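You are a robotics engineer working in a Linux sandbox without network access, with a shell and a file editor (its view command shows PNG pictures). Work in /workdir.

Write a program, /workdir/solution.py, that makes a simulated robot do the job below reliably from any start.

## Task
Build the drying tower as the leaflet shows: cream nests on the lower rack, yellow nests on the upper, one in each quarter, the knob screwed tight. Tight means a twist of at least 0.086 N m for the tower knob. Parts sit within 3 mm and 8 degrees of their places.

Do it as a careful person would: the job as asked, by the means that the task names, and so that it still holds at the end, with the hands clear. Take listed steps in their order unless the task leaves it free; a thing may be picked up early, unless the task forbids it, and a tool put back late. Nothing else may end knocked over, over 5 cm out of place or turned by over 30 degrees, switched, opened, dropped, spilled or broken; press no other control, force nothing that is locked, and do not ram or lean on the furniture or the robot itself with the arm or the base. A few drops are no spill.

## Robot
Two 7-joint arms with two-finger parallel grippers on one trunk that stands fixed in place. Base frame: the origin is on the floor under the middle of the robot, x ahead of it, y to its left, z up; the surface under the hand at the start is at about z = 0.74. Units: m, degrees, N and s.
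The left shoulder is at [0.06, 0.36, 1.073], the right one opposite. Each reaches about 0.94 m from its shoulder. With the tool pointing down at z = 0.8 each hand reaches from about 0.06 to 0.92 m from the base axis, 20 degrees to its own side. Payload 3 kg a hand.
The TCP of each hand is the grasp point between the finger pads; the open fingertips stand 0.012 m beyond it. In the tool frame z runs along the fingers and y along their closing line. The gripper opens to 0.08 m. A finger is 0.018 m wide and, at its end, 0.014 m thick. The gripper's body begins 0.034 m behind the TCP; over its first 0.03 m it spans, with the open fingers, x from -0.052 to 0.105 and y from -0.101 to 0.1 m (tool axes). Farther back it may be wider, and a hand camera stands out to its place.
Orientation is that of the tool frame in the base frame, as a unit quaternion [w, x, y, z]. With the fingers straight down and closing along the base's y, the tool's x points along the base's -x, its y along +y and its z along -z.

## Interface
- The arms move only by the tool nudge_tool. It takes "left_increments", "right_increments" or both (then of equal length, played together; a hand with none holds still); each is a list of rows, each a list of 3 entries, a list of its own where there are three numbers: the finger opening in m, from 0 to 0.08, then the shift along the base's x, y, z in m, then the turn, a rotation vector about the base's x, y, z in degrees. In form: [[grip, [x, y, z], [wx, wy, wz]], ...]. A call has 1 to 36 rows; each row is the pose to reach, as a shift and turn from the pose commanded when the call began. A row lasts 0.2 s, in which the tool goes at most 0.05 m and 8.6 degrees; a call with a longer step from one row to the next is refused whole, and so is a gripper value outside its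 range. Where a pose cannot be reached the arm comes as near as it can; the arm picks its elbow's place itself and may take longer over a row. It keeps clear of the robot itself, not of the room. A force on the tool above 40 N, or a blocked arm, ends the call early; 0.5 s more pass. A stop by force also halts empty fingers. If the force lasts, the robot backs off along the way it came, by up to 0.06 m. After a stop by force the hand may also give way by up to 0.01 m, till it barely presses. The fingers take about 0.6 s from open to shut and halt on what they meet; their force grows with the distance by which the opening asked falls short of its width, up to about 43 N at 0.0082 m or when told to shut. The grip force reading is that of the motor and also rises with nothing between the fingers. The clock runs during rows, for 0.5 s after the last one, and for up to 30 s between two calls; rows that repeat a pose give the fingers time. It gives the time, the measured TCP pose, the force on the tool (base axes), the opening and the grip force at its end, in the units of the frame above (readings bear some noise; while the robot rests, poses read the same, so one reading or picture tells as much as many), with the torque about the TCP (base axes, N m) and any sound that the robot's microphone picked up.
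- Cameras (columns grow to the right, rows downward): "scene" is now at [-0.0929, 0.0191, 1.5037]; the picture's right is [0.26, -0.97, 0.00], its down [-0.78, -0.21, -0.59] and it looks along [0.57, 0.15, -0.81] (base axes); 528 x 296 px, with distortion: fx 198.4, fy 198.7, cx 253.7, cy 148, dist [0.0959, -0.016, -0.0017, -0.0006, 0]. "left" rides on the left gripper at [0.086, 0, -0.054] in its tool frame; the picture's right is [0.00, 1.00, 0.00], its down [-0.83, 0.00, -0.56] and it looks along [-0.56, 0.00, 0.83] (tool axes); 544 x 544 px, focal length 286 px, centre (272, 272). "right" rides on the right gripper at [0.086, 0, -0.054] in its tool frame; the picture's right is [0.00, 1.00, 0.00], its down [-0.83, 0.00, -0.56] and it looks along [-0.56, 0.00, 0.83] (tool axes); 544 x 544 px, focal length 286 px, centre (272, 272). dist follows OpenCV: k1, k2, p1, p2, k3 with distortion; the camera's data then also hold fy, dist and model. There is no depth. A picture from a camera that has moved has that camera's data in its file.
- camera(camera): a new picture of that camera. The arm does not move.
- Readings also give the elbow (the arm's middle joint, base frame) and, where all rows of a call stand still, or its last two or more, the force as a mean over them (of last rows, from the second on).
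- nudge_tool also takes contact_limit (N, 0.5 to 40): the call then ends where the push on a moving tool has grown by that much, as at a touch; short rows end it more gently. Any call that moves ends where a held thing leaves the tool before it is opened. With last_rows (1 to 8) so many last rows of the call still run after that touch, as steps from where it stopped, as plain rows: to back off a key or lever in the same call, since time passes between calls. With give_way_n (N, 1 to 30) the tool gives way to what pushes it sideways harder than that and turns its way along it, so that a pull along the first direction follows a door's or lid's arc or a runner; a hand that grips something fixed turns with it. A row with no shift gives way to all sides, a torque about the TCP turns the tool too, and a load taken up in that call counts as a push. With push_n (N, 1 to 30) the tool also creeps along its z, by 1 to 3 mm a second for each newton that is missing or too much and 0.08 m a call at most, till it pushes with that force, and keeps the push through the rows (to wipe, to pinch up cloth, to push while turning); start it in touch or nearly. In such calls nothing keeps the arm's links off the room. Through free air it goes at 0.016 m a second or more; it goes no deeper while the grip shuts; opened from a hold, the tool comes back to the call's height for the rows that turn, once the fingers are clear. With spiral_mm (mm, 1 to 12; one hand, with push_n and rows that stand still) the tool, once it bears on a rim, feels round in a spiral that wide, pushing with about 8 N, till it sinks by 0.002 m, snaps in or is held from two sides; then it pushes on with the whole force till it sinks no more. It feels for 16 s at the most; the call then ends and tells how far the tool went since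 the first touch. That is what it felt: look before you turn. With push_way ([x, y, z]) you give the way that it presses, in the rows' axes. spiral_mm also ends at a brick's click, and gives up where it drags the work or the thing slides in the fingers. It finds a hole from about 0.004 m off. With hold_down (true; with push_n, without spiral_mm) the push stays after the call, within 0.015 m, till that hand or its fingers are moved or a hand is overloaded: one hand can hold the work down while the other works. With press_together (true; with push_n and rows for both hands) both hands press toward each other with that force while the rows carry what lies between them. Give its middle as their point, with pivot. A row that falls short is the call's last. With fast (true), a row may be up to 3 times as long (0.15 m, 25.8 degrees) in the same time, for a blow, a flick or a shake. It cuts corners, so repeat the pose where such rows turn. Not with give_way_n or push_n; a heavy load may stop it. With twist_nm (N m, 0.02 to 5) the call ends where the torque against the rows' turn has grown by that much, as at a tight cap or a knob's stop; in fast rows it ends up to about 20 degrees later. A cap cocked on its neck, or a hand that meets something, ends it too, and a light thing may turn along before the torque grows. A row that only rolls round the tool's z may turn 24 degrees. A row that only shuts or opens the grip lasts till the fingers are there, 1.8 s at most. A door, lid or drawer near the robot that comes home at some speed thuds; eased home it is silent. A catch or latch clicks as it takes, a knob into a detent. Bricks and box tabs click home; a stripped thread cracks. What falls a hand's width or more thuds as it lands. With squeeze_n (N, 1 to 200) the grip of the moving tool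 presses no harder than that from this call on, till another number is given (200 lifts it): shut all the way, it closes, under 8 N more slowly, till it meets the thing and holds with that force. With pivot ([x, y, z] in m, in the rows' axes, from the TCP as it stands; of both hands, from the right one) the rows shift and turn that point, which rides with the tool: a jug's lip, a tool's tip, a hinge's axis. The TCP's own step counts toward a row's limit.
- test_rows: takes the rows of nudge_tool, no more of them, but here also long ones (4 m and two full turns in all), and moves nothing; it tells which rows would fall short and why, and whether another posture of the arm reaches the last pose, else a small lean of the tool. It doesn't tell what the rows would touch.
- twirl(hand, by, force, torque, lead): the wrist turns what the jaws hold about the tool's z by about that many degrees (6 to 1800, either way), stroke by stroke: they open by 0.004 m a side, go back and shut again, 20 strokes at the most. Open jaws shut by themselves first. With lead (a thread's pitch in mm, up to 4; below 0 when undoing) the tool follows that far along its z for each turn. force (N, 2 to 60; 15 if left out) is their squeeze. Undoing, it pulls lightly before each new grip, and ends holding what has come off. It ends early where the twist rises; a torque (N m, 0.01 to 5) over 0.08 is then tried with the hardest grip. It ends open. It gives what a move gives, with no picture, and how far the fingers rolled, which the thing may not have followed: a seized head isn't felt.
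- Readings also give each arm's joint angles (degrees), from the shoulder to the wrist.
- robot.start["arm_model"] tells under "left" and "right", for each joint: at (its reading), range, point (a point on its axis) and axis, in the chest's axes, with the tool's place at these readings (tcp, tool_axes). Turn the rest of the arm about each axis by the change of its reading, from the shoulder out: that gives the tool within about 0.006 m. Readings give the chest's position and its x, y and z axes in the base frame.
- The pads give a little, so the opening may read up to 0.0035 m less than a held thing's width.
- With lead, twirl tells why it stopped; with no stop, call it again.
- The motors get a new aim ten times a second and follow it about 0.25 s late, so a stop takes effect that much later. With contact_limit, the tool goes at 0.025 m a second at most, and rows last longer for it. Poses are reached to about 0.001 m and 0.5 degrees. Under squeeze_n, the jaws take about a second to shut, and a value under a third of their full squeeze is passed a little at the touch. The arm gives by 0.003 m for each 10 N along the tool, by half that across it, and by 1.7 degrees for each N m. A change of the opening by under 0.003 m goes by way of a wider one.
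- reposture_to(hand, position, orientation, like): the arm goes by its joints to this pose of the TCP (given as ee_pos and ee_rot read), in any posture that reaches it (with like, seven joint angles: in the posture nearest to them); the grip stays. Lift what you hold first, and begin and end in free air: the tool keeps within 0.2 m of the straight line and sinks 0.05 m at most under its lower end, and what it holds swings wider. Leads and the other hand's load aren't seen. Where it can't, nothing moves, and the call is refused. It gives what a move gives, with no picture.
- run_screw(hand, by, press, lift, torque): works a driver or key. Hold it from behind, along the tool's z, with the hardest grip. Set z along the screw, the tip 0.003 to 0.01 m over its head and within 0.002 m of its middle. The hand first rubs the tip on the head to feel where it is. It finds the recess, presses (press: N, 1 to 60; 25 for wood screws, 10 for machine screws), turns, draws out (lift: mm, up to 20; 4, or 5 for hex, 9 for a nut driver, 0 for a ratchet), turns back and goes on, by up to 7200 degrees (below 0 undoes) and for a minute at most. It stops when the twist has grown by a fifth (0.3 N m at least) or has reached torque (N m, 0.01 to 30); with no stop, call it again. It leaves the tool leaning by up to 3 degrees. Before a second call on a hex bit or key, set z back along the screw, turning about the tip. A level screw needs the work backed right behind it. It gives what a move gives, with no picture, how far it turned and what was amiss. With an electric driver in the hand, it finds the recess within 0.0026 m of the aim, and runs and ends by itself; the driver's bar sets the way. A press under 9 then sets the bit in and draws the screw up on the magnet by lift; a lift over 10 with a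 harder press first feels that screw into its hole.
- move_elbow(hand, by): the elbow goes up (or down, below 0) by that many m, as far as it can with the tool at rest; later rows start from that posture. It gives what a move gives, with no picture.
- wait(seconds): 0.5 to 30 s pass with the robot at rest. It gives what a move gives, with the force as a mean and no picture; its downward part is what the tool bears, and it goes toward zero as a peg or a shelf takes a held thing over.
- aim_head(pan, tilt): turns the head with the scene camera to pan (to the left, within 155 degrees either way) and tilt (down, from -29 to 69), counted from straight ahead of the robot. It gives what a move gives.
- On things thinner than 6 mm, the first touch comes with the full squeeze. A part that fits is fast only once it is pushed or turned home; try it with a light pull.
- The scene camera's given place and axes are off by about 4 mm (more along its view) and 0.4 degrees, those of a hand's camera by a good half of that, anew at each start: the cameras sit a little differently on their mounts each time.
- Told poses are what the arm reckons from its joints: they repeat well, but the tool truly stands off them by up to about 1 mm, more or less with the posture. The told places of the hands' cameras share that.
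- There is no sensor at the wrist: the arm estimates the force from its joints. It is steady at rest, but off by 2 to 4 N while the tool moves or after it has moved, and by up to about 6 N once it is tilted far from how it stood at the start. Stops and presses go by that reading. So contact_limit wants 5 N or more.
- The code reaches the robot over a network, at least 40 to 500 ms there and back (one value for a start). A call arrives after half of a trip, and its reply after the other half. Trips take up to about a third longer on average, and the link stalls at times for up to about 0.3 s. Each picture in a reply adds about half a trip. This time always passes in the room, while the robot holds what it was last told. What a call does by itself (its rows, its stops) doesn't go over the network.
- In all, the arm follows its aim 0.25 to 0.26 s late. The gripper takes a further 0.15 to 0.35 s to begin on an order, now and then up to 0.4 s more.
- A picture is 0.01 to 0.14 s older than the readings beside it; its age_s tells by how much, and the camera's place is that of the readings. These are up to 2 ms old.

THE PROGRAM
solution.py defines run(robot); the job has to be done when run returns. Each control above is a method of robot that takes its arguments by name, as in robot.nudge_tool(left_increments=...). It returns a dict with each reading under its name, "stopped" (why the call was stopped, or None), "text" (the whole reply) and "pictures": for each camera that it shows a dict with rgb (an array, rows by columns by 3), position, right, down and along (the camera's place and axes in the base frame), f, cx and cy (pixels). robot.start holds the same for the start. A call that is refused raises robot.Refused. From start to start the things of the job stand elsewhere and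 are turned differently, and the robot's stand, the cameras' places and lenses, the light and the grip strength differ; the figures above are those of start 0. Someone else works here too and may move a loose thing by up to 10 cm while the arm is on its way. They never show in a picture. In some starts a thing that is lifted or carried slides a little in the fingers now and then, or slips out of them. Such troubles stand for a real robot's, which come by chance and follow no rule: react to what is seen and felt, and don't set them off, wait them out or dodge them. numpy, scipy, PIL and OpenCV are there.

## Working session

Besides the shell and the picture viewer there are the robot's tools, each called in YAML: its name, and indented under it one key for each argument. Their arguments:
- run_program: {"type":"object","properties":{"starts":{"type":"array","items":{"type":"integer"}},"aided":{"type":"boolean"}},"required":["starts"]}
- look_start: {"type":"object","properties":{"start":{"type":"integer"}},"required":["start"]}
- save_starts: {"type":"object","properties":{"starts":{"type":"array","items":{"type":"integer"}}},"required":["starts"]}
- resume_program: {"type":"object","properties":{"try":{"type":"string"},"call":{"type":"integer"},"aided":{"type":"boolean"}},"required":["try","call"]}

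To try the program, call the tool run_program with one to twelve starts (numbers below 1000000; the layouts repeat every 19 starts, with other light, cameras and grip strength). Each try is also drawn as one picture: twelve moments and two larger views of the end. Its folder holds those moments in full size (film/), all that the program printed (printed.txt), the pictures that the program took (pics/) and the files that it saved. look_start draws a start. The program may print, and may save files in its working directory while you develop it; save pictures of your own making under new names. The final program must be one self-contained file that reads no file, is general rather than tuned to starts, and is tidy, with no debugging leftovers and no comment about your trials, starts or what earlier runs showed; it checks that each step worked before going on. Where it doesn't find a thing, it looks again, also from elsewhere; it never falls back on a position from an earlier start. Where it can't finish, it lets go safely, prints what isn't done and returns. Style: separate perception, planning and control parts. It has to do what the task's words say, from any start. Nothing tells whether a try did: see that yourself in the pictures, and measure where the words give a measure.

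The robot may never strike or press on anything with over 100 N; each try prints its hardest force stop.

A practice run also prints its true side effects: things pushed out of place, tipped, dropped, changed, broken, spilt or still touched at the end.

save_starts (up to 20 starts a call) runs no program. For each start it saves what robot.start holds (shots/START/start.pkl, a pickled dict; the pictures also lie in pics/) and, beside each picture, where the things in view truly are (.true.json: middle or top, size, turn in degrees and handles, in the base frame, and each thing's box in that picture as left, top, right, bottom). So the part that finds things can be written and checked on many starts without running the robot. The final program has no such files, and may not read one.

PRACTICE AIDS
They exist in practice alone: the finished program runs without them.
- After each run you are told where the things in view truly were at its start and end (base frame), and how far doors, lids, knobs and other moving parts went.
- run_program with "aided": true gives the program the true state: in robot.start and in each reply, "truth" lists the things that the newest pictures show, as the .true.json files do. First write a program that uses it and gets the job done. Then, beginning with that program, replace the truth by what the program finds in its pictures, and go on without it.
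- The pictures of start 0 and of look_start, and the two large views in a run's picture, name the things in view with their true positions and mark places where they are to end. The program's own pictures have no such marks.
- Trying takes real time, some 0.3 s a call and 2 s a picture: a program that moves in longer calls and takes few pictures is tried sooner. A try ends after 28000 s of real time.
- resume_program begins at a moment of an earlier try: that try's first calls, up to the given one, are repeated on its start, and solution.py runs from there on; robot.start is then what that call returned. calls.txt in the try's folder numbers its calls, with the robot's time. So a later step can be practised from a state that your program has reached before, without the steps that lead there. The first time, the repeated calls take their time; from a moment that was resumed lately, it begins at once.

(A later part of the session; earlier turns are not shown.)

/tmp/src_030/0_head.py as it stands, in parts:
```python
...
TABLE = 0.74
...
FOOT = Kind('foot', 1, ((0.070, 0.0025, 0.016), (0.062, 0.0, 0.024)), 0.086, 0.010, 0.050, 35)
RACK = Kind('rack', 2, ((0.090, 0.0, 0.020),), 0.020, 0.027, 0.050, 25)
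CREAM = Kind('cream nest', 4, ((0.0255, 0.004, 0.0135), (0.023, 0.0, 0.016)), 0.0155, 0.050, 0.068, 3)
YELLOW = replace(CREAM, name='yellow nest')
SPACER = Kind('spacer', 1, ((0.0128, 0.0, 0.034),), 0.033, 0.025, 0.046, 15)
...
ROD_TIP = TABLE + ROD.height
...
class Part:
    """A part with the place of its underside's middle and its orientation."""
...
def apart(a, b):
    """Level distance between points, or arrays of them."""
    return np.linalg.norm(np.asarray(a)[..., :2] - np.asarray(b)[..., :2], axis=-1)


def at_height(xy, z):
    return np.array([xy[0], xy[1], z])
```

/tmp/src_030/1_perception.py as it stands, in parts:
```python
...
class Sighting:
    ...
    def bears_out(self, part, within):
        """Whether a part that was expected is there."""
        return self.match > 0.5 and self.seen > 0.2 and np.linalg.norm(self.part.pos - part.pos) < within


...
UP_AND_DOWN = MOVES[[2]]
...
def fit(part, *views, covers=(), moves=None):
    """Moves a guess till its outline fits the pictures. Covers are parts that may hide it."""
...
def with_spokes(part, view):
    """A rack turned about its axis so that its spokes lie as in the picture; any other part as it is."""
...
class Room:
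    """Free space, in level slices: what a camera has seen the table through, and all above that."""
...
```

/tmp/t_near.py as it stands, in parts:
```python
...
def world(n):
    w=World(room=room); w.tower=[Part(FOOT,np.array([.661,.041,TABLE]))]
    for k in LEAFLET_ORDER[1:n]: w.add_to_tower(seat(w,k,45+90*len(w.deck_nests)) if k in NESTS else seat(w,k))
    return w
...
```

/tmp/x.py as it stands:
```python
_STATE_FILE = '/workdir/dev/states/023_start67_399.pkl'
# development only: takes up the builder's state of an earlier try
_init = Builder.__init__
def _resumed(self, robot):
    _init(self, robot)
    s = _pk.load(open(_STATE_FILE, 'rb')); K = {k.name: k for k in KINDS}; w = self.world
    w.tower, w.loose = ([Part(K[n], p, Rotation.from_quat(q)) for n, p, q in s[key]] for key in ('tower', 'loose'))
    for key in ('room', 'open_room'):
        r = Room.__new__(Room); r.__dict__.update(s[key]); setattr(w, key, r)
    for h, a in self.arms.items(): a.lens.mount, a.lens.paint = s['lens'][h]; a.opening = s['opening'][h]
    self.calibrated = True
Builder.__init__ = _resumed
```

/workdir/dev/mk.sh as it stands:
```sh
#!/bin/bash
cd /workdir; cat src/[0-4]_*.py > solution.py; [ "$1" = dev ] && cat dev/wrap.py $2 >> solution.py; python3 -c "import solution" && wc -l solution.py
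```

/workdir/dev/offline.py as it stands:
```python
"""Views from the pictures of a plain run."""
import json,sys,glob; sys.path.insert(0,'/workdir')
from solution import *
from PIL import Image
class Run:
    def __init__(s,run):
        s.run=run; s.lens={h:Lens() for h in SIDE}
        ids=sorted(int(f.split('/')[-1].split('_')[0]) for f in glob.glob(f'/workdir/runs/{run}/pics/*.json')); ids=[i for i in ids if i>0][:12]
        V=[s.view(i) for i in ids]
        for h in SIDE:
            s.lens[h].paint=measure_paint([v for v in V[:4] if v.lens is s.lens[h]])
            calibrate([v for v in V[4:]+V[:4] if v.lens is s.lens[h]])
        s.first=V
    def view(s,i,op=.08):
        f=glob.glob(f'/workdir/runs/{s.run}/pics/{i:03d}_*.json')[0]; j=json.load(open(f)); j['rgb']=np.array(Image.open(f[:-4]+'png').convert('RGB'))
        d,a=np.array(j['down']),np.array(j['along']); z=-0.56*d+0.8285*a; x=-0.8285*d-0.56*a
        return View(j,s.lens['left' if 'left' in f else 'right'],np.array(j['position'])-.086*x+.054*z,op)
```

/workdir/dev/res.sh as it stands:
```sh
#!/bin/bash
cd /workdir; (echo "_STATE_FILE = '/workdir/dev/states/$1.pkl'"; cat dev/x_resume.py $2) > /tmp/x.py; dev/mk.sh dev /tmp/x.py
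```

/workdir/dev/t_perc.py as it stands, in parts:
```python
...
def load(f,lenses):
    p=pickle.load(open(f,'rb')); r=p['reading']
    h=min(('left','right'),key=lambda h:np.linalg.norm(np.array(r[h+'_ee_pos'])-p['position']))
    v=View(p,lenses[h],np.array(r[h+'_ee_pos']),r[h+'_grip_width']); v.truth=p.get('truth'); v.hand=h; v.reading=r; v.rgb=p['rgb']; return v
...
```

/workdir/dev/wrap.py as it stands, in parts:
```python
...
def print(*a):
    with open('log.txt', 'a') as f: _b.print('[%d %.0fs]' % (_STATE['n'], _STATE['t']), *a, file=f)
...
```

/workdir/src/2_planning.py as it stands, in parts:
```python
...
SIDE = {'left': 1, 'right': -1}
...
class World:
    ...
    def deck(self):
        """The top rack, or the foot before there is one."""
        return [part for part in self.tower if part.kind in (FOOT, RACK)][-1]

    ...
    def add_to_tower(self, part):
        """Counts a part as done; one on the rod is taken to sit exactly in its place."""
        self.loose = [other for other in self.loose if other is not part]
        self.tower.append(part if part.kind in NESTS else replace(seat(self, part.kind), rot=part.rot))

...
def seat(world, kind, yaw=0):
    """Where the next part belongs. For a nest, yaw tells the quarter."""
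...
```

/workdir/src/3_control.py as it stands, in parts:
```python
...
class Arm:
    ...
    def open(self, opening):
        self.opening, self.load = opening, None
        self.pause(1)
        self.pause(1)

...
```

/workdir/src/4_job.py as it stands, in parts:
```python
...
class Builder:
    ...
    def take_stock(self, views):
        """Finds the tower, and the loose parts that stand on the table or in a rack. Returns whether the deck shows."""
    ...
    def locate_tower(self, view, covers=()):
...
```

```bash
cd /workdir; export OMP_NUM_THREADS=1 OPENBLAS_NUM_THREADS=1; cat dev/x_resume.py; grep -n Trouble runs/030_start119/printed.txt | head -8; python3 - <<'EOF'
import json,glob
calls=[l.split() for l in open('/workdir/runs/030_start119/calls.txt')]
cams=[c for c in calls if c[3]=='camera']
fs=sorted(glob.glob('/workdir/runs/030_start119/pics/*.json'))
print(len(cams),len(fs),fs[:5])
import numpy as np
for f in fs:
    i=int(f.split('/')[-1][:3])
    if 108<=i<=175:
        j=json.load(open(f)); d,a=np.array(j['down']),np.array(j['along']); z=-0.56*d+0.8285*a; x=-0.8285*d-0.56*a
        print(i,f[-10:-5],(np.array(j['position'])-.086*x+.054*z).round(3),cams[i-1][:2])
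EOF
```

```text
# development only: takes up the builder's state of an earlier try
_init = Builder.__init__
def _resumed(self, robot):
    _init(self, robot)
    s = _pk.load(open(_STATE_FILE, 'rb')); K = {k.name: k for k in KINDS}; w = self.world
    w.tower, w.loose = ([Part(K[n], p, Rotation.from_quat(q)) for n, p, q in s[key]] for key in ('tower', 'loose'))
    for key in ('room', 'open_room'):
        r = Room.__new__(Room); r.__dict__.update(s[key]); setattr(w, key, r)
    for h, a in self.arms.items(): a.lens.mount, a.lens.paint = s['lens'][h]; a.opening = s['opening'][h]
    self.calibrated = True
Builder.__init__ = _resumed
3:Trouble: the spacer slipped out of the fingers.
9:Trouble: the cream nest slipped out of the fingers.
22:Trouble: the knob slipped out of the fingers.
27:Trouble: no knob can be taken and put on.
32:Trouble: no knob can be taken and put on.
37:Trouble: no knob can be taken and put on.
42:Trouble: no knob can be taken and put on.
47:Trouble: no knob can be taken and put on.
430 433 ['/workdir/runs/030_start119/pics/000_left.json', '/workdir/runs/030_start119/pics/000_right.json', '/workdir/runs/030_start119/pics/000_scene.json', '/workdir/runs/030_start119/pics/004_left.json', '/workdir/runs/030_start119/pics/006_left.json']
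108 _left [0.698 0.079 0.894] ['457', '850.1']
108 _left [0.379 0.3   1.08 ] ['457', '850.1']
108 _left [0.661 0.3   1.081] ['457', '850.1']
109 right [ 0.379 -0.14   1.081] ['459', '854.1']
109 right [ 0.659 -0.14   1.081] ['459', '854.1']
109 right [0.583 0.166 0.822] ['459', '854.1']
109 right [0.583 0.165 0.822] ['459', '854.1']
110 _left [0.621 0.001 0.893] ['462', '857.7']
110 _left [0.621 0.002 0.893] ['462', '857.7']
110 _left [0.594 0.055 0.774] ['462', '857.7']
111 _left [0.696 0.002 0.893] ['467', '866.3']
111 _left [0.697 0.004 0.893] ['467', '866.3']
111 right [0.622 0.079 0.893] ['467', '866.3']
112 right [0.622 0.078 0.894] ['472', '872.6']
112 _left [0.699 0.079 0.893] ['472', '872.6']
112 _left [0.699 0.08  0.894] ['472', '872.6']
113 _left [0.38  0.3   1.081] ['474', '875.2']
113 _left [0.661 0.3   1.081] ['474', '875.2']
113 right [ 0.379 -0.14   1.081] ['474', '875.2']
114 right [ 0.66  -0.141  1.08 ] ['477', '879.0']
114 right [0.583 0.165 0.821] ['477', '879.0']
114 right [0.583 0.165 0.822] ['477', '879.0']
115 _left [0.622 0.001 0.892] ['482', '888.2']
115 _left [0.62  0.002 0.893] ['482', '888.2']
115 _left [0.696 0.002 0.894] ['482', '888.2']
116 _left [0.696 0.004 0.893] ['490', '899.2']
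116 right [0.621 0.078 0.893] ['490', '899.2']
116 right [0.622 0.079 0.894] ['490', '899.2']
116 _left [0.51  0.144 0.823] ['490', '899.2']
117 _left [0.699 0.079 0.894] ['492', '903.4']
117 _left [0.697 0.079 0.894] ['492', '903.4']
118 _left [0.38  0.3   1.081] ['496', '913.3']
118 _left [0.66  0.301 1.08 ] ['496', '913.3']
118 right [ 0.38  -0.14   1.081] ['496', '913.3']
118 right [ 0.66 -0.14  1.08] ['496', '913.3']
119 right [0.583 0.165 0.822] ['499', '916.9']
119 right [0.584 0.165 0.822] ['499', '916.9']
120 _left [0.621 0.002 0.893] ['509', '933.4']
120 _left [0.62  0.002 0.893] ['509', '933.4']
120 _left [0.697 0.003 0.894] ['509', '933.4']
120 _left [0.697 0.004 0.894] ['509', '933.4']
121 _left [0.7   0.078 0.893] ['511', '936.1']
121 _left [0.7   0.079 0.894] ['511', '936.1']
121 right [0.622 0.079 0.893] ['511', '936.1']
122 right [0.622 0.079 0.894] ['516', '946.6']
122 _left [0.38 0.3  1.08] ['516', '946.6']
122 _left [0.66  0.301 1.08 ] ['516', '946.6']
123 right [ 0.379 -0.14   1.08 ] ['518', '949.8']
123 right [ 0.66  -0.14   1.081] ['518', '949.8']
123 right [0.584 0.165 0.821] ['518', '949.8']
123 right [0.584 0.165 0.822] ['518', '949.8']
123 _left [0.51  0.144 0.823] ['518', '949.8']
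124 _left [0.621 0.002 0.893] ['521', '960.0']
124 _left [0.621 0.002 0.894] ['521', '960.0']
125 _left [0.696 0.002 0.893] ['523', '963.3']
125 _left [0.697 0.004 0.894] ['523', '963.3']
125 right [0.621 0.078 0.894] ['523', '963.3']
125 right [0.621 0.079 0.893] ['523', '963.3']
126 _left [0.698 0.079 0.894] ['529', '984.9']
126 _left [0.698 0.079 0.894] ['529', '984.9']
127 _left [0.38  0.3   1.081] ['531', '989.0']
127 _left [0.66  0.301 1.08 ] ['531', '989.0']
127 right [ 0.379 -0.139  1.081] ['531', '989.0']
128 right [ 0.66  -0.141  1.08 ] ['535', '1000.9']
128 right [0.584 0.166 0.821] ['535', '1000.9']
128 right [0.584 0.166 0.821] ['535', '1000.9']
128 _left [0.786 0.084 0.876] ['535', '1000.9']
129 _left [0.621 0.001 0.894] ['537', '1005.0']
129 _left [0.621 0.001 0.892] ['537', '1005.0']
129 _left [0.696 0.003 0.893] ['537', '1005.0']
130 _left [0.696 0.003 0.893] ['539', '1009.6']
130 right [0.62  0.078 0.892] ['539', '1009.6']
130 right [0.62  0.079 0.894] ['539', '1009.6']
131 _left [0.699 0.079 0.894] ['541', '1013.8']
131 _left [0.697 0.08  0.894] ['541', '1013.8']
131 _left [0.788 0.084 0.827] ['541', '1013.8']
132 _left [0.38 0.3  1.08] ['546', '1027.9']
132 _left [0.66  0.3   1.081] ['546', '1027.9']
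132 right [ 0.379 -0.14   1.081] ['546', '1027.9']
132 right [ 0.66  -0.141  1.081] ['546', '1027.9']
133 right [0.584 0.164 0.821] ['548', '1031.4']
133 right [0.583 0.165 0.822] ['548', '1031.4']
134 _left [0.622 0.002 0.892] ['553', '1041.3']
134 _left [0.621 0.001 0.893] ['553', '1041.3']
134 _left [0.697 0.002 0.893] ['553', '1041.3']
134 _left [0.697 0.003 0.894] ['553', '1041.3']
135 right [0.622 0.079 0.893] ['555', '1044.6']
135 right [0.624 0.079 0.893] ['555', '1044.6']
136 _left [0.698 0.08  0.893] ['558', '1051.1']
136 _left [0.698 0.079 0.893] ['558', '1051.1']
136 _left [0.622 0.079 0.893] ['558', '1051.1']
137 _left [0.623 0.079 0.889] ['560', '1054.4']
138 _left [0.623 0.079 0.893] ['563', '1064.3']
138 _left [0.38  0.299 1.08 ] ['563', '1064.3']
138 _left [0.661 0.301 1.08 ] ['563', '1064.3']
139 right [ 0.379 -0.14   1.081] ['565', '1067.6']
139 right [ 0.66  -0.14   1.081] ['565', '1067.6']
139 right [0.583 0.165 0.821] ['565', '1067.6']
139 right [0.583 0.165 0.822] ['565', '1067.6']
140 _left [0.622 0.001 0.893] ['571', '1088.6']
140 _left [0.62  0.002 0.893] ['571', '1088.6']
141 right [0.621 0.077 0.894] ['573', '1092.1']
141 right [0.622 0.078 0.893] ['573', '1092.1']
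142 _left [0.696 0.004 0.893] ['577', '1102.3']
142 _left [0.696 0.003 0.894] ['577', '1102.3']
142 _left [0.699 0.078 0.893] ['577', '1102.3']
142 _left [0.698 0.079 0.894] ['577', '1102.3']
142 _left [0.66  0.04  0.876] ['577', '1102.3']
143 _left [0.38  0.3   1.081] ['579', '1106.6']
143 _left [0.661 0.3   1.08 ] ['579', '1106.6']
144 right [ 0.379 -0.14   1.081] ['584', '1120.9']
144 right [ 0.659 -0.14   1.081] ['584', '1120.9']
144 right [0.583 0.164 0.821] ['584', '1120.9']
144 right [0.583 0.165 0.822] ['584', '1120.9']
144 _left [0.661 0.04  0.882] ['584', '1120.9']
145 _left [0.621 0.001 0.894] ['586', '1125.0']
145 _left [0.62  0.002 0.893] ['586', '1125.0']
146 right [0.62  0.077 0.893] ['592', '1139.4']
146 right [0.621 0.078 0.894] ['592', '1139.4']
146 _left [0.696 0.003 0.893] ['592', '1139.4']
146 _left [0.538 0.294 0.811] ['592', '1139.4']
147 _left [0.696 0.003 0.894] ['594', '1143.0']
147 _left [0.698 0.078 0.893] ['594', '1143.0']
147 _left [0.698 0.079 0.893] ['594', '1143.0']
148 _left [0.38  0.299 1.081] ['600', '1156.5']
148 _left [0.66  0.301 1.081] ['600', '1156.5']
148 right [ 0.379 -0.139  1.081] ['600', '1156.5']
149 right [ 0.659 -0.141  1.08 ] ['602', '1159.8']
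149 right [0.584 0.165 0.823] ['602', '1159.8']
149 right [0.583 0.166 0.823] ['602', '1159.8']
150 _left [0.62  0.002 0.893] ['605', '1166.2']
150 _left [0.62  0.001 0.893] ['605', '1166.2']
150 _left [0.696 0.003 0.894] ['605', '1166.2']
150 _left [0.697 0.004 0.893] ['605', '1166.2']
150 _left [0.538 0.292 0.761] ['605', '1166.2']
151 right [0.622 0.077 0.893] ['607', '1168.8']
151 right [0.622 0.078 0.893] ['607', '1168.8']
152 _left [0.699 0.079 0.893] ['610', '1178.7']
152 _left [0.698 0.079 0.893] ['610', '1178.7']
153 _left [0.38  0.3   1.081] ['612', '1182.0']
153 _left [0.661 0.3   1.08 ] ['612', '1182.0']
153 right [ 0.379 -0.14   1.081] ['612', '1182.0']
153 right [ 0.66  -0.141  1.081] ['612', '1182.0']
154 right [0.583 0.165 0.822] ['618', '1204.0']
154 right [0.582 0.165 0.822] ['618', '1204.0']
154 _left [0.621 0.001 0.893] ['618', '1204.0']
155 _left [0.62  0.002 0.893] ['620', '1208.1']
155 _left [0.697 0.003 0.893] ['620', '1208.1']
155 _left [0.696 0.003 0.894] ['620', '1208.1']
155 _left [0.66  0.041 0.892] ['620', '1208.1']
156 right [0.622 0.077 0.893] ['624', '1218.4']
156 right [0.622 0.077 0.893] ['624', '1218.4']
157 _left [0.699 0.079 0.893] ['626', '1222.5']
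157 _left [0.698 0.079 0.893] ['626', '1222.5']
157 _left [0.38  0.299 1.081] ['626', '1222.5']
158 _left [0.66  0.3   1.081] ['631', '1237.1']
158 right [ 0.378 -0.14   1.081] ['631', '1237.1']
158 right [ 0.66  -0.14   1.081] ['631', '1237.1']
158 right [0.584 0.165 0.822] ['631', '1237.1']
159 right [0.583 0.165 0.822] ['633', '1241.2']
159 _left [0.622 0.002 0.892] ['633', '1241.2']
159 _left [0.621 0.001 0.894] ['633', '1241.2']
160 _left [0.697 0.003 0.894] ['639', '1256.2']
160 _left [0.697 0.003 0.893] ['639', '1256.2']
160 _left [0.66  0.041 0.823] ['639', '1256.2']
161 right [0.622 0.077 0.893] ['641', '1260.4']
161 right [0.622 0.078 0.893] ['641', '1260.4']
161 _left [0.7   0.079 0.894] ['641', '1260.4']
162 _left [0.699 0.079 0.893] ['647', '1273.4']
164 _left [0.66  0.041 0.892] ['652', '1284.0']
170 right [ 0.515 -0.067  0.806] ['671', '1337.8']
173 right [ 0.513 -0.069  0.756] ['677', '1348.5']
```

```bash
cd /workdir; export OMP_NUM_THREADS=1 OPENBLAS_NUM_THREADS=1; python3 - <<'EOF'
import json,glob,numpy as np
fs=sorted(glob.glob('/workdir/runs/030_start119/pics/*.json'),key=lambda f:int(f.split('/')[-1].split('_')[0]))
for f in fs:
    i=int(f.split('/')[-1].split('_')[0])
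    if 520<=i<=640:
        j=json.load(open(f)); d,a=np.array(j['down']),np.array(j['along']); z=-0.56*d+0.8285*a; x=-0.8285*d-0.56*a
        print(i,f[-10:-5],(np.array(j['position'])-.086*x+.054*z).round(3))
EOF
sed -n 545,585p runs/030_start119/calls.txt | tr '\n' ';'
```

```text
521 right [ 0.764 -0.17   0.81 ]
523 right [ 0.765 -0.169  0.806]
526 right [ 0.764 -0.17   0.756]
532 right [0.696 0.078 0.885]
540 right [0.696 0.078 0.893]
542 right [0.697 0.077 0.893]
546 _left [0.525 0.16  0.817]
549 _left [0.525 0.16  0.767]
559 _left [0.38  0.299 1.081]
562 _left [0.661 0.3   1.08 ]
567 right [ 0.38 -0.14  1.08]
569 right [ 0.659 -0.14   1.08 ]
572 right [0.584 0.165 0.821]
574 right [0.582 0.165 0.822]
580 _left [0.621 0.001 0.894]
583 _left [0.62  0.001 0.894]
587 _left [0.699 0.079 0.893]
589 _left [0.698 0.079 0.894]
591 _left [0.697 0.004 0.893]
593 _left [0.696 0.003 0.893]
598 right [0.621 0.078 0.893]
600 right [0.623 0.079 0.893]
606 _left [0.38  0.3   1.081]
608 _left [0.66 0.3  1.08]
611 right [ 0.379 -0.141  1.08 ]
613 right [ 0.659 -0.14   1.081]
616 right [0.584 0.165 0.822]
618 right [0.584 0.165 0.822]
624 _left [0.621 0.002 0.893]
626 _left [0.621 0.002 0.894]
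631 _left [0.696 0.003 0.893]
633 _left [0.696 0.003 0.893]
638 right [0.62  0.078 0.894]
640 right [0.62  0.078 0.894]
545 1027.8 s nudge_tool;546 1027.9 s camera;547 1031.3 s nudge_tool;548 1031.4 s camera;549 1033.1 s nudge_tool;550 1037.7 s nudge_tool;551 1038.8 s nudge_tool;552 1041.2 s nudge_tool;553 1041.3 s camera;554 1044.5 s nudge_tool;555 1044.6 s camera;556 1047.8 s nudge_tool;557 1051.0 s nudge_tool;558 1051.1 s camera;559 1054.3 s nudge_tool;560 1054.4 s camera;561 1062.6 s nudge_tool;562 1064.2 s nudge_tool;563 1064.3 s camera;564 1067.5 s nudge_tool;565 1067.6 s camera;566 1077.2 s nudge_tool;567 1080.4 s reposture_to;568 1083.0 s nudge_tool;569 1087.6 s nudge_tool;570 1088.6 s nudge_tool;571 1088.6 s camera;572 1092.1 s nudge_tool;573 1092.1 s camera;574 1095.8 s nudge_tool;575 1098.7 s reposture_to;576 1102.3 s nudge_tool;577 1102.3 s camera;578 1106.4 s nudge_tool;579 1106.6 s camera;580 1111.4 s nudge_tool;581 1112.6 s nudge_tool;582 1117.7 s nudge_tool;583 1120.8 s nudge_tool;584 1120.9 s camera;585 1125.0 s nudge_tool;
```

```bash
cd /workdir; python3 - <<'EOF'
import json,glob,numpy as np
calls=[l.split() for l in open('/workdir/runs/030_start119/calls.txt')]
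cams=[c for c in calls if c[3]=='camera']
fs=sorted(glob.glob('/workdir/runs/030_start119/pics/*.json'),key=lambda f:int(f.split('/')[-1].split('_')[0]))[3:]
for c,f in zip(cams,fs):
    i=int(f.split('/')[-1].split('_')[0])
    if 535<=i<=575:
        j=json.load(open(f)); d,a=np.array(j['down']),np.array(j['along']); z=-0.56*d+0.8285*a; x=-0.8285*d-0.56*a
        print(i,c[:2],f[-10:-5],(np.array(j['position'])-.086*x+.054*z).round(3))
EOF
sed -n 520,550p runs/030_start119/calls.txt | tr '\n' ';'; cat /tmp/chk.py | head -30
```

```text
540 ['490', '899.2'] right [0.696 0.078 0.893]
542 ['492', '903.4'] right [0.697 0.077 0.893]
546 ['496', '913.3'] _left [0.525 0.16  0.817]
549 ['499', '916.9'] _left [0.525 0.16  0.767]
559 ['509', '933.4'] _left [0.38  0.299 1.081]
562 ['511', '936.1'] _left [0.661 0.3   1.08 ]
567 ['516', '946.6'] right [ 0.38 -0.14  1.08]
569 ['518', '949.8'] right [ 0.659 -0.14   1.08 ]
572 ['521', '960.0'] right [0.584 0.165 0.821]
574 ['523', '963.3'] right [0.582 0.165 0.822]
520 959.9 s nudge_tool;521 960.0 s camera;522 963.2 s nudge_tool;523 963.3 s camera;524 974.1 s nudge_tool;525 977.2 s reposture_to;526 979.2 s nudge_tool;527 983.8 s nudge_tool;528 984.8 s nudge_tool;529 984.9 s camera;530 988.9 s nudge_tool;531 989.0 s camera;532 992.6 s nudge_tool;533 997.5 s reposture_to;534 1000.8 s nudge_tool;535 1000.9 s camera;536 1005.0 s nudge_tool;537 1005.0 s camera;538 1009.5 s nudge_tool;539 1009.6 s camera;540 1013.7 s nudge_tool;541 1013.8 s camera;542 1018.9 s nudge_tool;543 1020.0 s nudge_tool;544 1024.6 s nudge_tool;545 1027.8 s nudge_tool;546 1027.9 s camera;547 1031.3 s nudge_tool;548 1031.4 s camera;549 1033.1 s nudge_tool;550 1037.7 s nudge_tool;import numpy as np
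D={100:((.6535,.039),32,[(.705,.028),(.603,.051),(.642,-.013),(.705,.026),(.601,.052),(.666,.09),(.641,-.012)]),
101:((.678,-.0235),-94,[(.639,-.058),(.644,.016),(.713,-.063),(.718,.011),(.713,-.063),(.643,.015),(.638,-.057)]),
102:((.643,-.0885),-89,[(.605,-.126),(.606,-.052),(.681,-.125),(.679,-.051),(.682,-.126),(.605,-.052),(.606,-.127)]),
103:((.622,-.005),-2.5,[(.657,-.044),(.587,.033),(.584,-.042),(.658,-.044),(.663,.03),(.588,.034),(.585,-.04)]),
104:((.547,.043),-31.5,[(.559,-.008),(.496,.03),(.534,.094),(.495,.031),(.558,-.009),(.597,.055)]),
105:((.5903,.1293),-97,[(.549,.097),(.549,.096),(.632,.161),(.624,.087),(.559,.171)]),
106:((.549,.062),-4,[(.51,.027),(.515,.102),(.588,.096),(.584,.023),(.51,.027),(.515,.101)]),
107:((.5683,.066),3.5,[(.534,.028),(.529,.101),(.533,.027),(.53,.102),(.603,.106),(.608,.032)]),
108:((.5067,.0413),-97,[(.465,.009),(.473,.083),(.548,.075),(.538,0),(.465,.01)]),
109:((.587,.122),-114.5,[(.538,.103),(.569,.172),(.637,.139),(.607,.072),(.538,.104)]),
110:((.5803,.071),-92,[(.545,.109),(.542,.034),(.545,.11),(.542,.035),(.62,.105),(.617,.034)]),
111:((.619,-.038),83,[(.652,-.079),(.586,.005),(.579,-.07),(.652,-.079),(.66,-.006),(.579,-.07),(.586,.004)])}
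for s,(c,y,N) in D.items():
    a=np.radians(y+45+90*np.arange(4)); P=np.array(c)+.0525*np.c_[np.cos(a),np.sin(a)]
    print(s,[round(1000*float(np.linalg.norm(P-n,axis=1).min()),1) for n in N])
```

```bash
cd /workdir; export OMP_NUM_THREADS=1 OPENBLAS_NUM_THREADS=1; cat > /tmp/mk119.py <<'EOF'
exec(open('/workdir/dev/offline.py').read())
import pickle
R=Run('030_start119')
class F: start={}
B=Builder(F())
for h,a in B.arms.items(): a.lens=R.lens[h]
for h in SIDE: print(h,R.lens[h].mount.round(4),R.lens[h].paint)
views=[R.view(i) for i in sorted(int(f.split('/')[-1].split('_')[0]) for f in glob.glob('/workdir/runs/030_start119/pics/*.json') if not f.split('/')[-1].startswith('000'))[:12]]
B.world.room=Room(views,[])
print(B.take_stock(views),B.world.lost)
w=B.world; w.open_room=w.room
foot=Part(FOOT,np.array([.66,.041,TABLE])); w.tower=[foot]; w.loose=[]
w.add_to_tower(seat(w,RACK))
for y in (45,135,225,315): w.add_to_tower(seat(w,CREAM,y))
w.add_to_tower(seat(w,SPACER)); w.add_to_tower(seat(w,RACK))
for y in (45,135,225,315): w.add_to_tower(seat(w,YELLOW,y))
B.locate_tower(R.view(542,.06))
plain=lambda ps:[(p.kind.name,p.pos,p.rot.as_quat()) for p in ps]
print([(p.kind.name,p.pos.round(4),round(p.yaw,1)) for p in w.tower])
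pickle.dump(dict(tower=plain(w.tower),loose=[],room=w.room.__dict__,open_room=w.open_room.__dict__,
  lens={h:(a.lens.mount,a.lens.paint) for h,a in B.arms.items()},opening={h:.08 for h in SIDE}),open('/workdir/dev/states/030_start119_509.pkl','wb'))
EOF
python3 /tmp/mk119.py; dev/res.sh 030_start119_509
```

```text
left [-0.0016  0.0009 -0.0006  0.0019 -0.0048  0.0042] [-0.23462582 -0.20679903]
right [ 0.001  -0.0001 -0.0002  0.0026  0.0014  0.002 ] [-0.21172094 -0.22438002]
True []
[('foot', array([0.6598, 0.0406, 0.74  ]), np.float64(0.0)), ('rack', array([0.6598, 0.0406, 0.764 ]), np.float64(0.0)), ('cream nest', array([0.6974, 0.0773, 0.7685]), np.float64(0.0)), ('cream nest', array([0.6231, 0.0781, 0.7685]), np.float64(0.0)), ('cream nest', array([0.6223, 0.0039, 0.7685]), np.float64(0.0)), ('cream nest', array([0.6966, 0.0031, 0.7685]), np.float64(0.0)), ('spacer', array([0.6598, 0.0406, 0.784 ]), np.float64(0.0)), ('rack', array([0.6598, 0.0406, 0.818 ]), np.float64(-0.6)), ('yellow nest', array([0.6974, 0.0773, 0.8225]), np.float64(0.0)), ('yellow nest', array([0.6231, 0.0781, 0.8225]), np.float64(0.0)), ('yellow nest', array([0.6223, 0.0039, 0.8225]), np.float64(0.0)), ('yellow nest', array([0.6966, 0.0031, 0.8225]), np.float64(0.0))]
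1963 solution.py
```

resume_program:
  try: "030_start119"
  call: 509

```text
start 119: the program ran to its end; ended at 1812 s after 302 calls; force stops 0; side effects: none; picture: runs/031_start119/film.png
truly, at the start (base frame, m): tower foot middle [0.789, 0.085, 0.796], turned 158.0 degrees; pink mesh rack middle [0.538, 0.293, 0.75], turned 111.0 degrees; cream steamed nest middle [0.516, -0.069, 0.748], turned -159.0 degrees; cream steamed nest middle [0.718, -0.074, 0.748], turned -64.0 degrees; cream steamed nest middle [0.511, -0.288, 0.748], turned -122.0 degrees; cream steamed nest middle [0.772, -0.264, 0.748], turned -19.0 degrees; pink mesh rack middle [0.792, 0.34, 0.75], turned -80.0 degrees; yellow steamed nest middle [0.594, -0.155, 0.748], turned -161.0 degrees; yellow steamed nest middle [0.82, -0.149, 0.748], turned -175.0 degrees; yellow steamed nest middle [0.677, -0.186, 0.748], turned -112.0 degrees; yellow steamed nest middle [0.652, 0.037, 0.748], turned 0.0 degrees; bamboo spacer middle [0.628, 0.1, 0.757], turned 155.0 degrees; tower knob middle [0.545, 0.072, 0.757], turned -90.0 degrees; slotted ribbon die middle [0.59, 0.53, 0.747], turned -60.0 degrees; ribbed sleeve middle [0.7, 0.53, 0.759], turned -90.0 degrees
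truly, at the end (base frame, m): tower foot middle [0.659, 0.04, 0.796], turned 144.0 degrees; pink mesh rack middle [0.659, 0.04, 0.774], turned 76.0 degrees; cream steamed nest middle [0.632, 0.085, 0.776], turned -109.0 degrees; cream steamed nest middle [0.613, 0.014, 0.776], turned 27.0 degrees; cream steamed nest middle [0.686, -0.005, 0.776], turned -54.0 degrees; pink mesh rack middle [0.66, 0.04, 0.828], turned -104.0 degrees; yellow steamed nest middle [0.614, 0.013, 0.83], turned -161.0 degrees; yellow steamed nest middle [0.706, 0.067, 0.83], turned -163.0 degrees; yellow steamed nest middle [0.686, -0.005, 0.83], turned -133.0 degrees; yellow steamed nest middle [0.632, 0.086, 0.83], turned -26.0 degrees; tower knob middle [0.659, 0.04, 0.855], turned -122.0 degrees; slotted ribbon die middle [0.59, 0.53, 0.747], turned -60.0 degrees; brass noodle die middle [0.55, 0.61, 0.747], turned -90.0 degrees; lock ring middle [0.55, 0.7, 0.748], turned -90.0 degrees; ribbed sleeve middle [0.7, 0.53, 0.759], turned -90.0 degrees
troubles 1 | [302 1812s] The tower is built and its knob is tight. | cpu 78
```

```bash
cd /workdir; cat runs/031_start119/log.txt | cut -c1-260
```

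```text
[12 954s] stock [('yel', 0.621, 0.002, 0.822), ('yel', 0.698, 0.079, 0.822), ('yel', 0.695, 0.004, 0.822), ('yel', 0.622, 0.079, 0.822)] ['knob']
[17 968s] fallen knob [0.584 0.165 0.76 ] (array([0.5838, 0.1626, 0.7554]), array([0.57, 0.82, 0.03]))
[25 995s] A yellow nest lies 0.6 mm from its place.
[31 1011s] A yellow nest lies 1.0 mm from its place.
[35 1019s] A yellow nest lies 1.3 mm from its place.
[42 1035s] A yellow nest lies 1.6 mm from its place.
[42 1035s] Moving a knob aside.
[70 1090s] stock [('yel', 0.622, 0.002, 0.822), ('yel', 0.695, 0.003, 0.822), ('yel', 0.62, 0.078, 0.822), ('yel', 0.697, 0.079, 0.822)] ['knob']
[77 1111s] fallen knob [0.522 0.209 0.759] (array([0.5227, 0.207 , 0.757 ]), array([ 0.59,  0.81, -0.04]))
[82 1128s] A yellow nest lies 0.6 mm from its place.
[88 1142s] A yellow nest lies 1.2 mm from its place.
[97 1165s] A yellow nest lies 1.7 mm from its place.
[105 1185s] A yellow nest lies 1.0 mm from its place.
[105 1185s] Moving a knob aside.
[114 1207s] STOPPED nudge_tool stopped in row 6 (left hand): the held thing left the tool; the commanded pose is now the measured one
[115 1208s] Trouble: the knob slipped out of the fingers.
[128 1232s] stock [('yel', 0.622, 0.002, 0.822), ('yel', 0.695, 0.003, 0.822), ('yel', 0.62, 0.078, 0.822), ('yel', 0.698, 0.079, 0.822)] ['knob']
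[133 1249s] fallen knob [0.547 0.238 0.757] (array([0.5479, 0.2383, 0.7564]), array([-0.01,  0.01, -1.  ]))
[138 1266s] A yellow nest lies 0.5 mm from its place.
[144 1280s] A yellow nest lies 1.2 mm from its place.
[151 1298s] A yellow nest lies 1.6 mm from its place.
[160 1321s] A yellow nest lies 1.1 mm from its place.
[160 1321s] Moving a knob aside.
[188 1377s] stock [('yel', 0.621, 0.002, 0.822), ('yel', 0.698, 0.079, 0.822), ('yel', 0.695, 0.004, 0.822), ('yel', 0.622, 0.078, 0.822)] ['knob']
[193 1394s] fallen knob [0.547 0.252 0.757] (array([0.5507, 0.252 , 0.7556]), array([-0.94, -0.13,  0.32]))
[199 1415s] A yellow nest lies 0.6 mm from its place.
[205 1431s] A yellow nest lies 1.1 mm from its place.
[209 1439s] A yellow nest lies 1.2 mm from its place.
[218 1462s] A yellow nest lies 1.5 mm from its place.
[218 1462s] Moving a knob aside.
[247 1519s] stock [('yel', 0.621, 0.002, 0.822), ('yel', 0.696, 0.004, 0.822), ('yel', 0.622, 0.079, 0.822), ('yel', 0.699, 0.079, 0.822)] ['knob']
[252 1536s] fallen knob [0.569 0.253 0.76 ] (array([0.5687, 0.2533, 0.7566]), array([0., 0., 1.]))
[258 1557s] A yellow nest lies 0.6 mm from its place.
[262 1564s] A yellow nest lies 1.2 mm from its place.
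[269 1580s] A yellow nest lies 1.5 mm from its place.
[278 1602s] A yellow nest lies 1.2 mm from its place.
[292 1629s] The knob went 5.4 mm down the rod.
[295 1801s] STOPPED twirl the twist at the wrist rose to the torque asked for
[302 1812s] The tower is built and its knob is tight.
```

View /workdir/runs/031_start119/film.png

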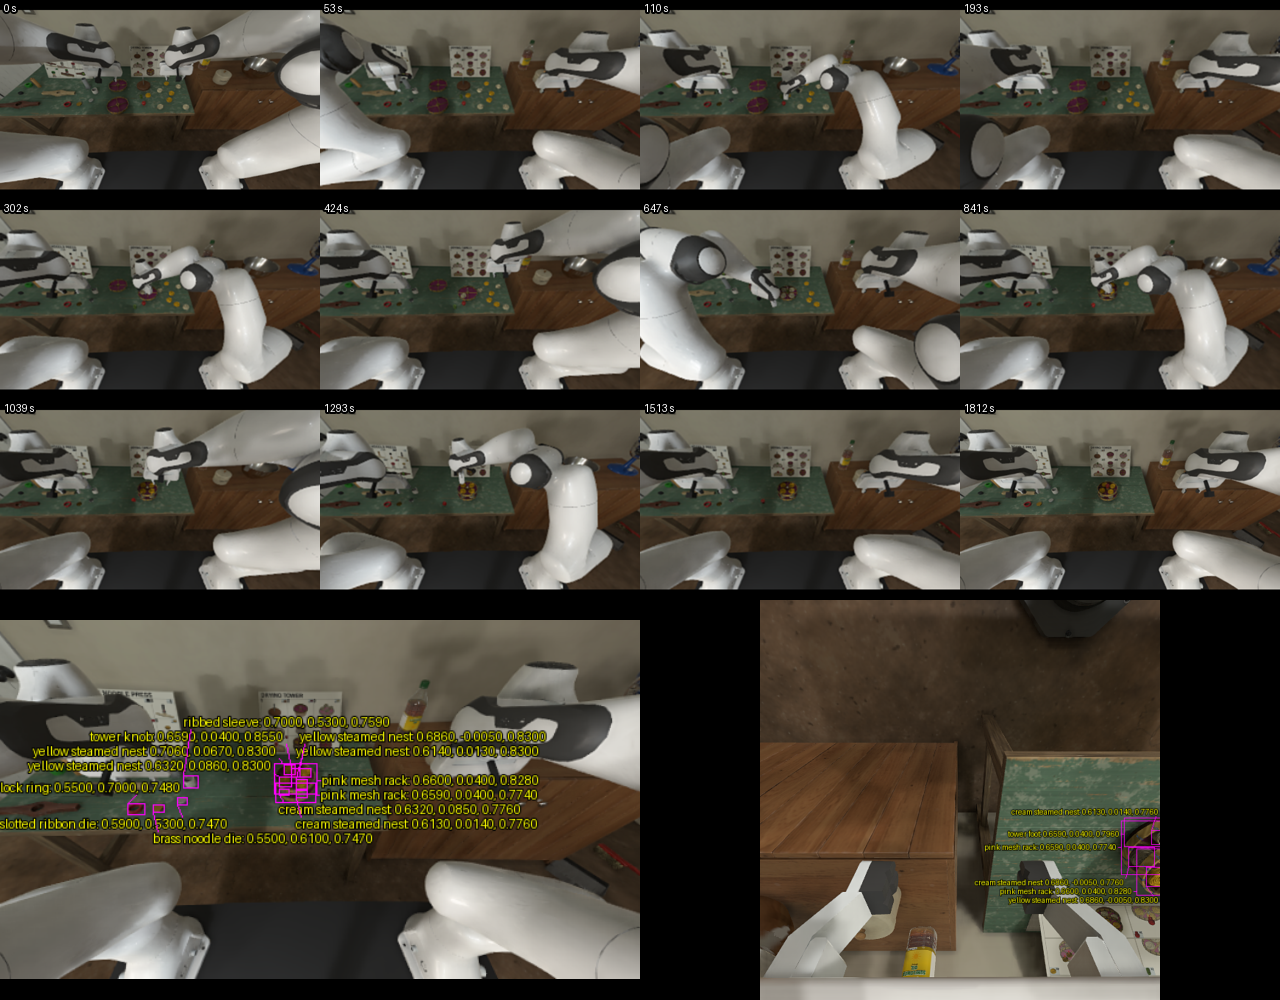

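```bash
cd /workdir; export OMP_NUM_THREADS=1 OPENBLAS_NUM_THREADS=1; dev/mk.sh; cat > /tmp/t116.py <<'EOF'
exec(open('/workdir/dev/offline.py').read())
# every picture taken just after the spacer was let go on the rod: TCP at ROD_TIP+0.04 over the tower
import os
for run in sorted(os.listdir('/workdir/runs')):
    if not (run.startswith('030') or run.startswith('029')): continue
    if sys.argv[1]!='all' and run[-3:] not in sys.argv[1:]: continue
    R=Run(run)
    class F: start={}
    ids=sorted(int(f.split('/')[-1].split('_')[0]) for f in glob.glob(f'/workdir/runs/{run}/pics/*.json'))
    prev=None
    for i in ids[15:]:
        f=glob.glob(f'/workdir/runs/{run}/pics/{i:03d}_*.json')[0]; j=json.load(open(f)); d,a=np.array(j['down']),np.array(j['along']); tcp=np.array(j['position'])-.086*(-0.8285*d-0.56*a)+.054*(-0.56*d+0.8285*a)
        if prev is not None and abs(tcp[2]-(ROD_TIP+.04))<.003 and abs(prev[2]-(ROD_TIP+.02+.033))<.005 and apart(tcp,prev)<.015:
            v=R.view(i,SPACER.opening); B=Builder(F()); w=B.world
            w.tower=[Part(FOOT,at_height(tcp,TABLE))]; w.add_to_tower(seat(w,RACK))
            w.deck.rot=with_spokes(w.deck,v).rot
            old=fit(seat(w,SPACER),v,moves=UP_AND_DOWN)
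            try:
                B.locate_tower(v,[seat(w,SPACER)]); t=seat(w,SPACER); s=fit(t,v,moves=UP_AND_DOWN)
                print(run,i,'shift',((w.deck.xy-tcp[:2])*1000).round(1),'old %.2f new %.2f dz %.1f'%(old.match,s.match,1000*(s.part.pos[2]-t.pos[2])),s.bears_out(t,.006),flush=True)
            except Trouble as e: print(run,i,e)
        prev=tcp
EOF
(python3 /tmp/t116.py 116 100 101 102 103 104 105 106 107 108 109 110 > /tmp/a.txt 2>&1 &) ; timeout 400 python3 /tmp/t116.py 111 112 113 114 115 117 118 119 120 122 138 157; sleep 15; cat /tmp/a.txt
```

```text
1916 solution.py
029_start111 227 shift [-0.5 -0.5] old 0.79 new 0.81 dz -1.5 True
030_start112 224 shift [-0.8 -1.6] old 0.75 new 0.77 dz -0.4 True
030_start113 227 shift [ 0.6 -0.8] old 0.76 new 0.73 dz -0.4 True
030_start114 270 shift [-0.8  0.3] old 0.76 new 0.78 dz -1.2 True
030_start115 237 shift [ 0.3 -0.6] old 0.80 new 0.78 dz -0.3 True
030_start117 291 shift [-0.2  0.1] old 0.81 new 0.81 dz -2.0 True
030_start118 272 shift [0.5 1. ] old 0.80 new 0.78 dz -1.8 True
030_start119 374 shift [-0.1  0.8] old 0.79 new 0.78 dz -0.8 True
030_start120 259 shift [ 0.9 -0.3] old 0.77 new 0.73 dz -0.9 True
030_start122 215 shift [-0.5 -0.4] old 0.73 new 0.73 dz -2.0 True
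030_start138 286 shift [-0.1  0.5] old 0.78 new 0.77 dz -0.8 True
030_start157 248 shift [-0.1  0.1] old 0.77 new 0.77 dz -0.8 True
029_start100 260 shift [0.  0.1] old 0.80 new 0.80 dz -1.3 True
029_start101 708 shift [-0.8  0.5] old 0.71 new 0.76 dz -1.3 True
029_start102 209 shift [ 0.4 -1.8] old 0.76 new 0.69 dz -1.6 True
029_start103 264 shift [0.2 1. ] old 0.53 new 0.63 dz -2.5 True
029_start104 217 shift [-0.3  0.6] old 0.74 new 0.74 dz -1.1 True
029_start105 251 shift [-0.2  1.5] old 0.80 new 0.79 dz -0.5 True
029_start106 198 shift [-0.1  0.2] old 0.79 new 0.79 dz -1.4 True
029_start107 189 shift [ 0.2 -0.8] old 0.72 new 0.71 dz -1.7 True
029_start108 218 shift [ 1.5 -1. ] old 0.73 new 0.72 dz -0.2 True
029_start109 233 shift [-1.  -0.1] old 0.84 new 0.83 dz -1.2 True
029_start110 293 shift [-1.  -0.3] old 0.62 new 0.72 dz -0.3 True
030_start116 279 shift [-0.2 -0.2] old 0.74 new 0.75 dz -1.6 True
030_start116 422 shift [-0.2  0.2] old 0.81 new 0.81 dz -0.5 True
```

```bash
cd /workdir; export OMP_NUM_THREADS=1 OPENBLAS_NUM_THREADS=1; (timeout 200 python3 dev/mockdrop.py 3:spacer:rod 7:knob:lie 4:spacer:lie > /tmp/a.txt 2>&1 &); timeout 200 python3 dev/mock.py 1 5 2>&1 | tail -8 | cut -c1-200; sleep 20; tail -30 /tmp/a.txt | cut -c1-200; python3 -m pyflakes solution.py 2>&1 | head; awk 'length>120' solution.py; grep -n "_LOG\|INJECT\|pickle\|open(" solution.py | grep -v "arm.open\|self.open\|def open"
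```

```text
  [196 348s] Moving a knob aside.
  [256 448s] A yellow nest lies 0.4 mm from its place.
  [276 485s] A yellow nest lies 1.7 mm from its place.
  [296 520s] A yellow nest lies 1.1 mm from its place.
  [304 532s] Bringing a yellow nest nearer.
  [329 570s] A yellow nest lies 0.8 mm from its place.
  [354 791s] The tower is built and its knob is tight.
5 13 ('nests max 1.7', [('foo', 0.74), ('rac', 0.818), ('rac', 0.764), ('spa', 0.784), ('kno', 0.838)]) 47s
== 3:spacer:rod
  [144 262s] Trouble: the spacer slipped out of the fingers.
  [331 768s] The tower is built and its knob is tight.
3 13 ('nests max 1.1', [('foo', 0.74), ('rac', 0.818), ('rac', 0.764), ('spa', 0.784), ('kno', 0.838)]) 56s
== 7:knob:lie
  [246 437s] Bringing a yellow nest nearer.
   DROP [ 0.421 -0.234  0.757] [-0.71 -0.71  0.  ]
  [287 510s] Trouble: the knob slipped out of the fingers.
  [326 598s] Moving a knob aside.
python3.13: No module named pyflakes
```

```bash
sleep 45; cat /tmp/a.txt | tail -12 | cut -c1-200; cd /workdir; cp -r src /tmp/src_032; md5sum solution.py
```

```text
== 7:knob:lie
  [246 437s] Bringing a yellow nest nearer.
   DROP [ 0.421 -0.234  0.757] [-0.71 -0.71  0.  ]
  [287 510s] Trouble: the knob slipped out of the fingers.
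  [326 598s] Moving a knob aside.
   let go at tilt 12 knob [ 0.42  -0.188  0.757] low 0.738 lean 56
  [399 918s] The tower is built and its knob is tight.
7 13 ('nests max 1.6', [('foo', 0.74), ('rac', 0.818), ('rac', 0.764), ('spa', 0.784), ('kno', 0.838)]) 77s
== 4:spacer:lie
  [29 65s] Moving the foot to where both hands can work on it.
   DROP [0.392  0.08   0.7528] [ 0.94 -0.35  0.  ]
  [156 274s] Trouble: the spacer slipped out of the fingers.
fe8cfe5907030a02817ace2d354d38c9  solution.py
```

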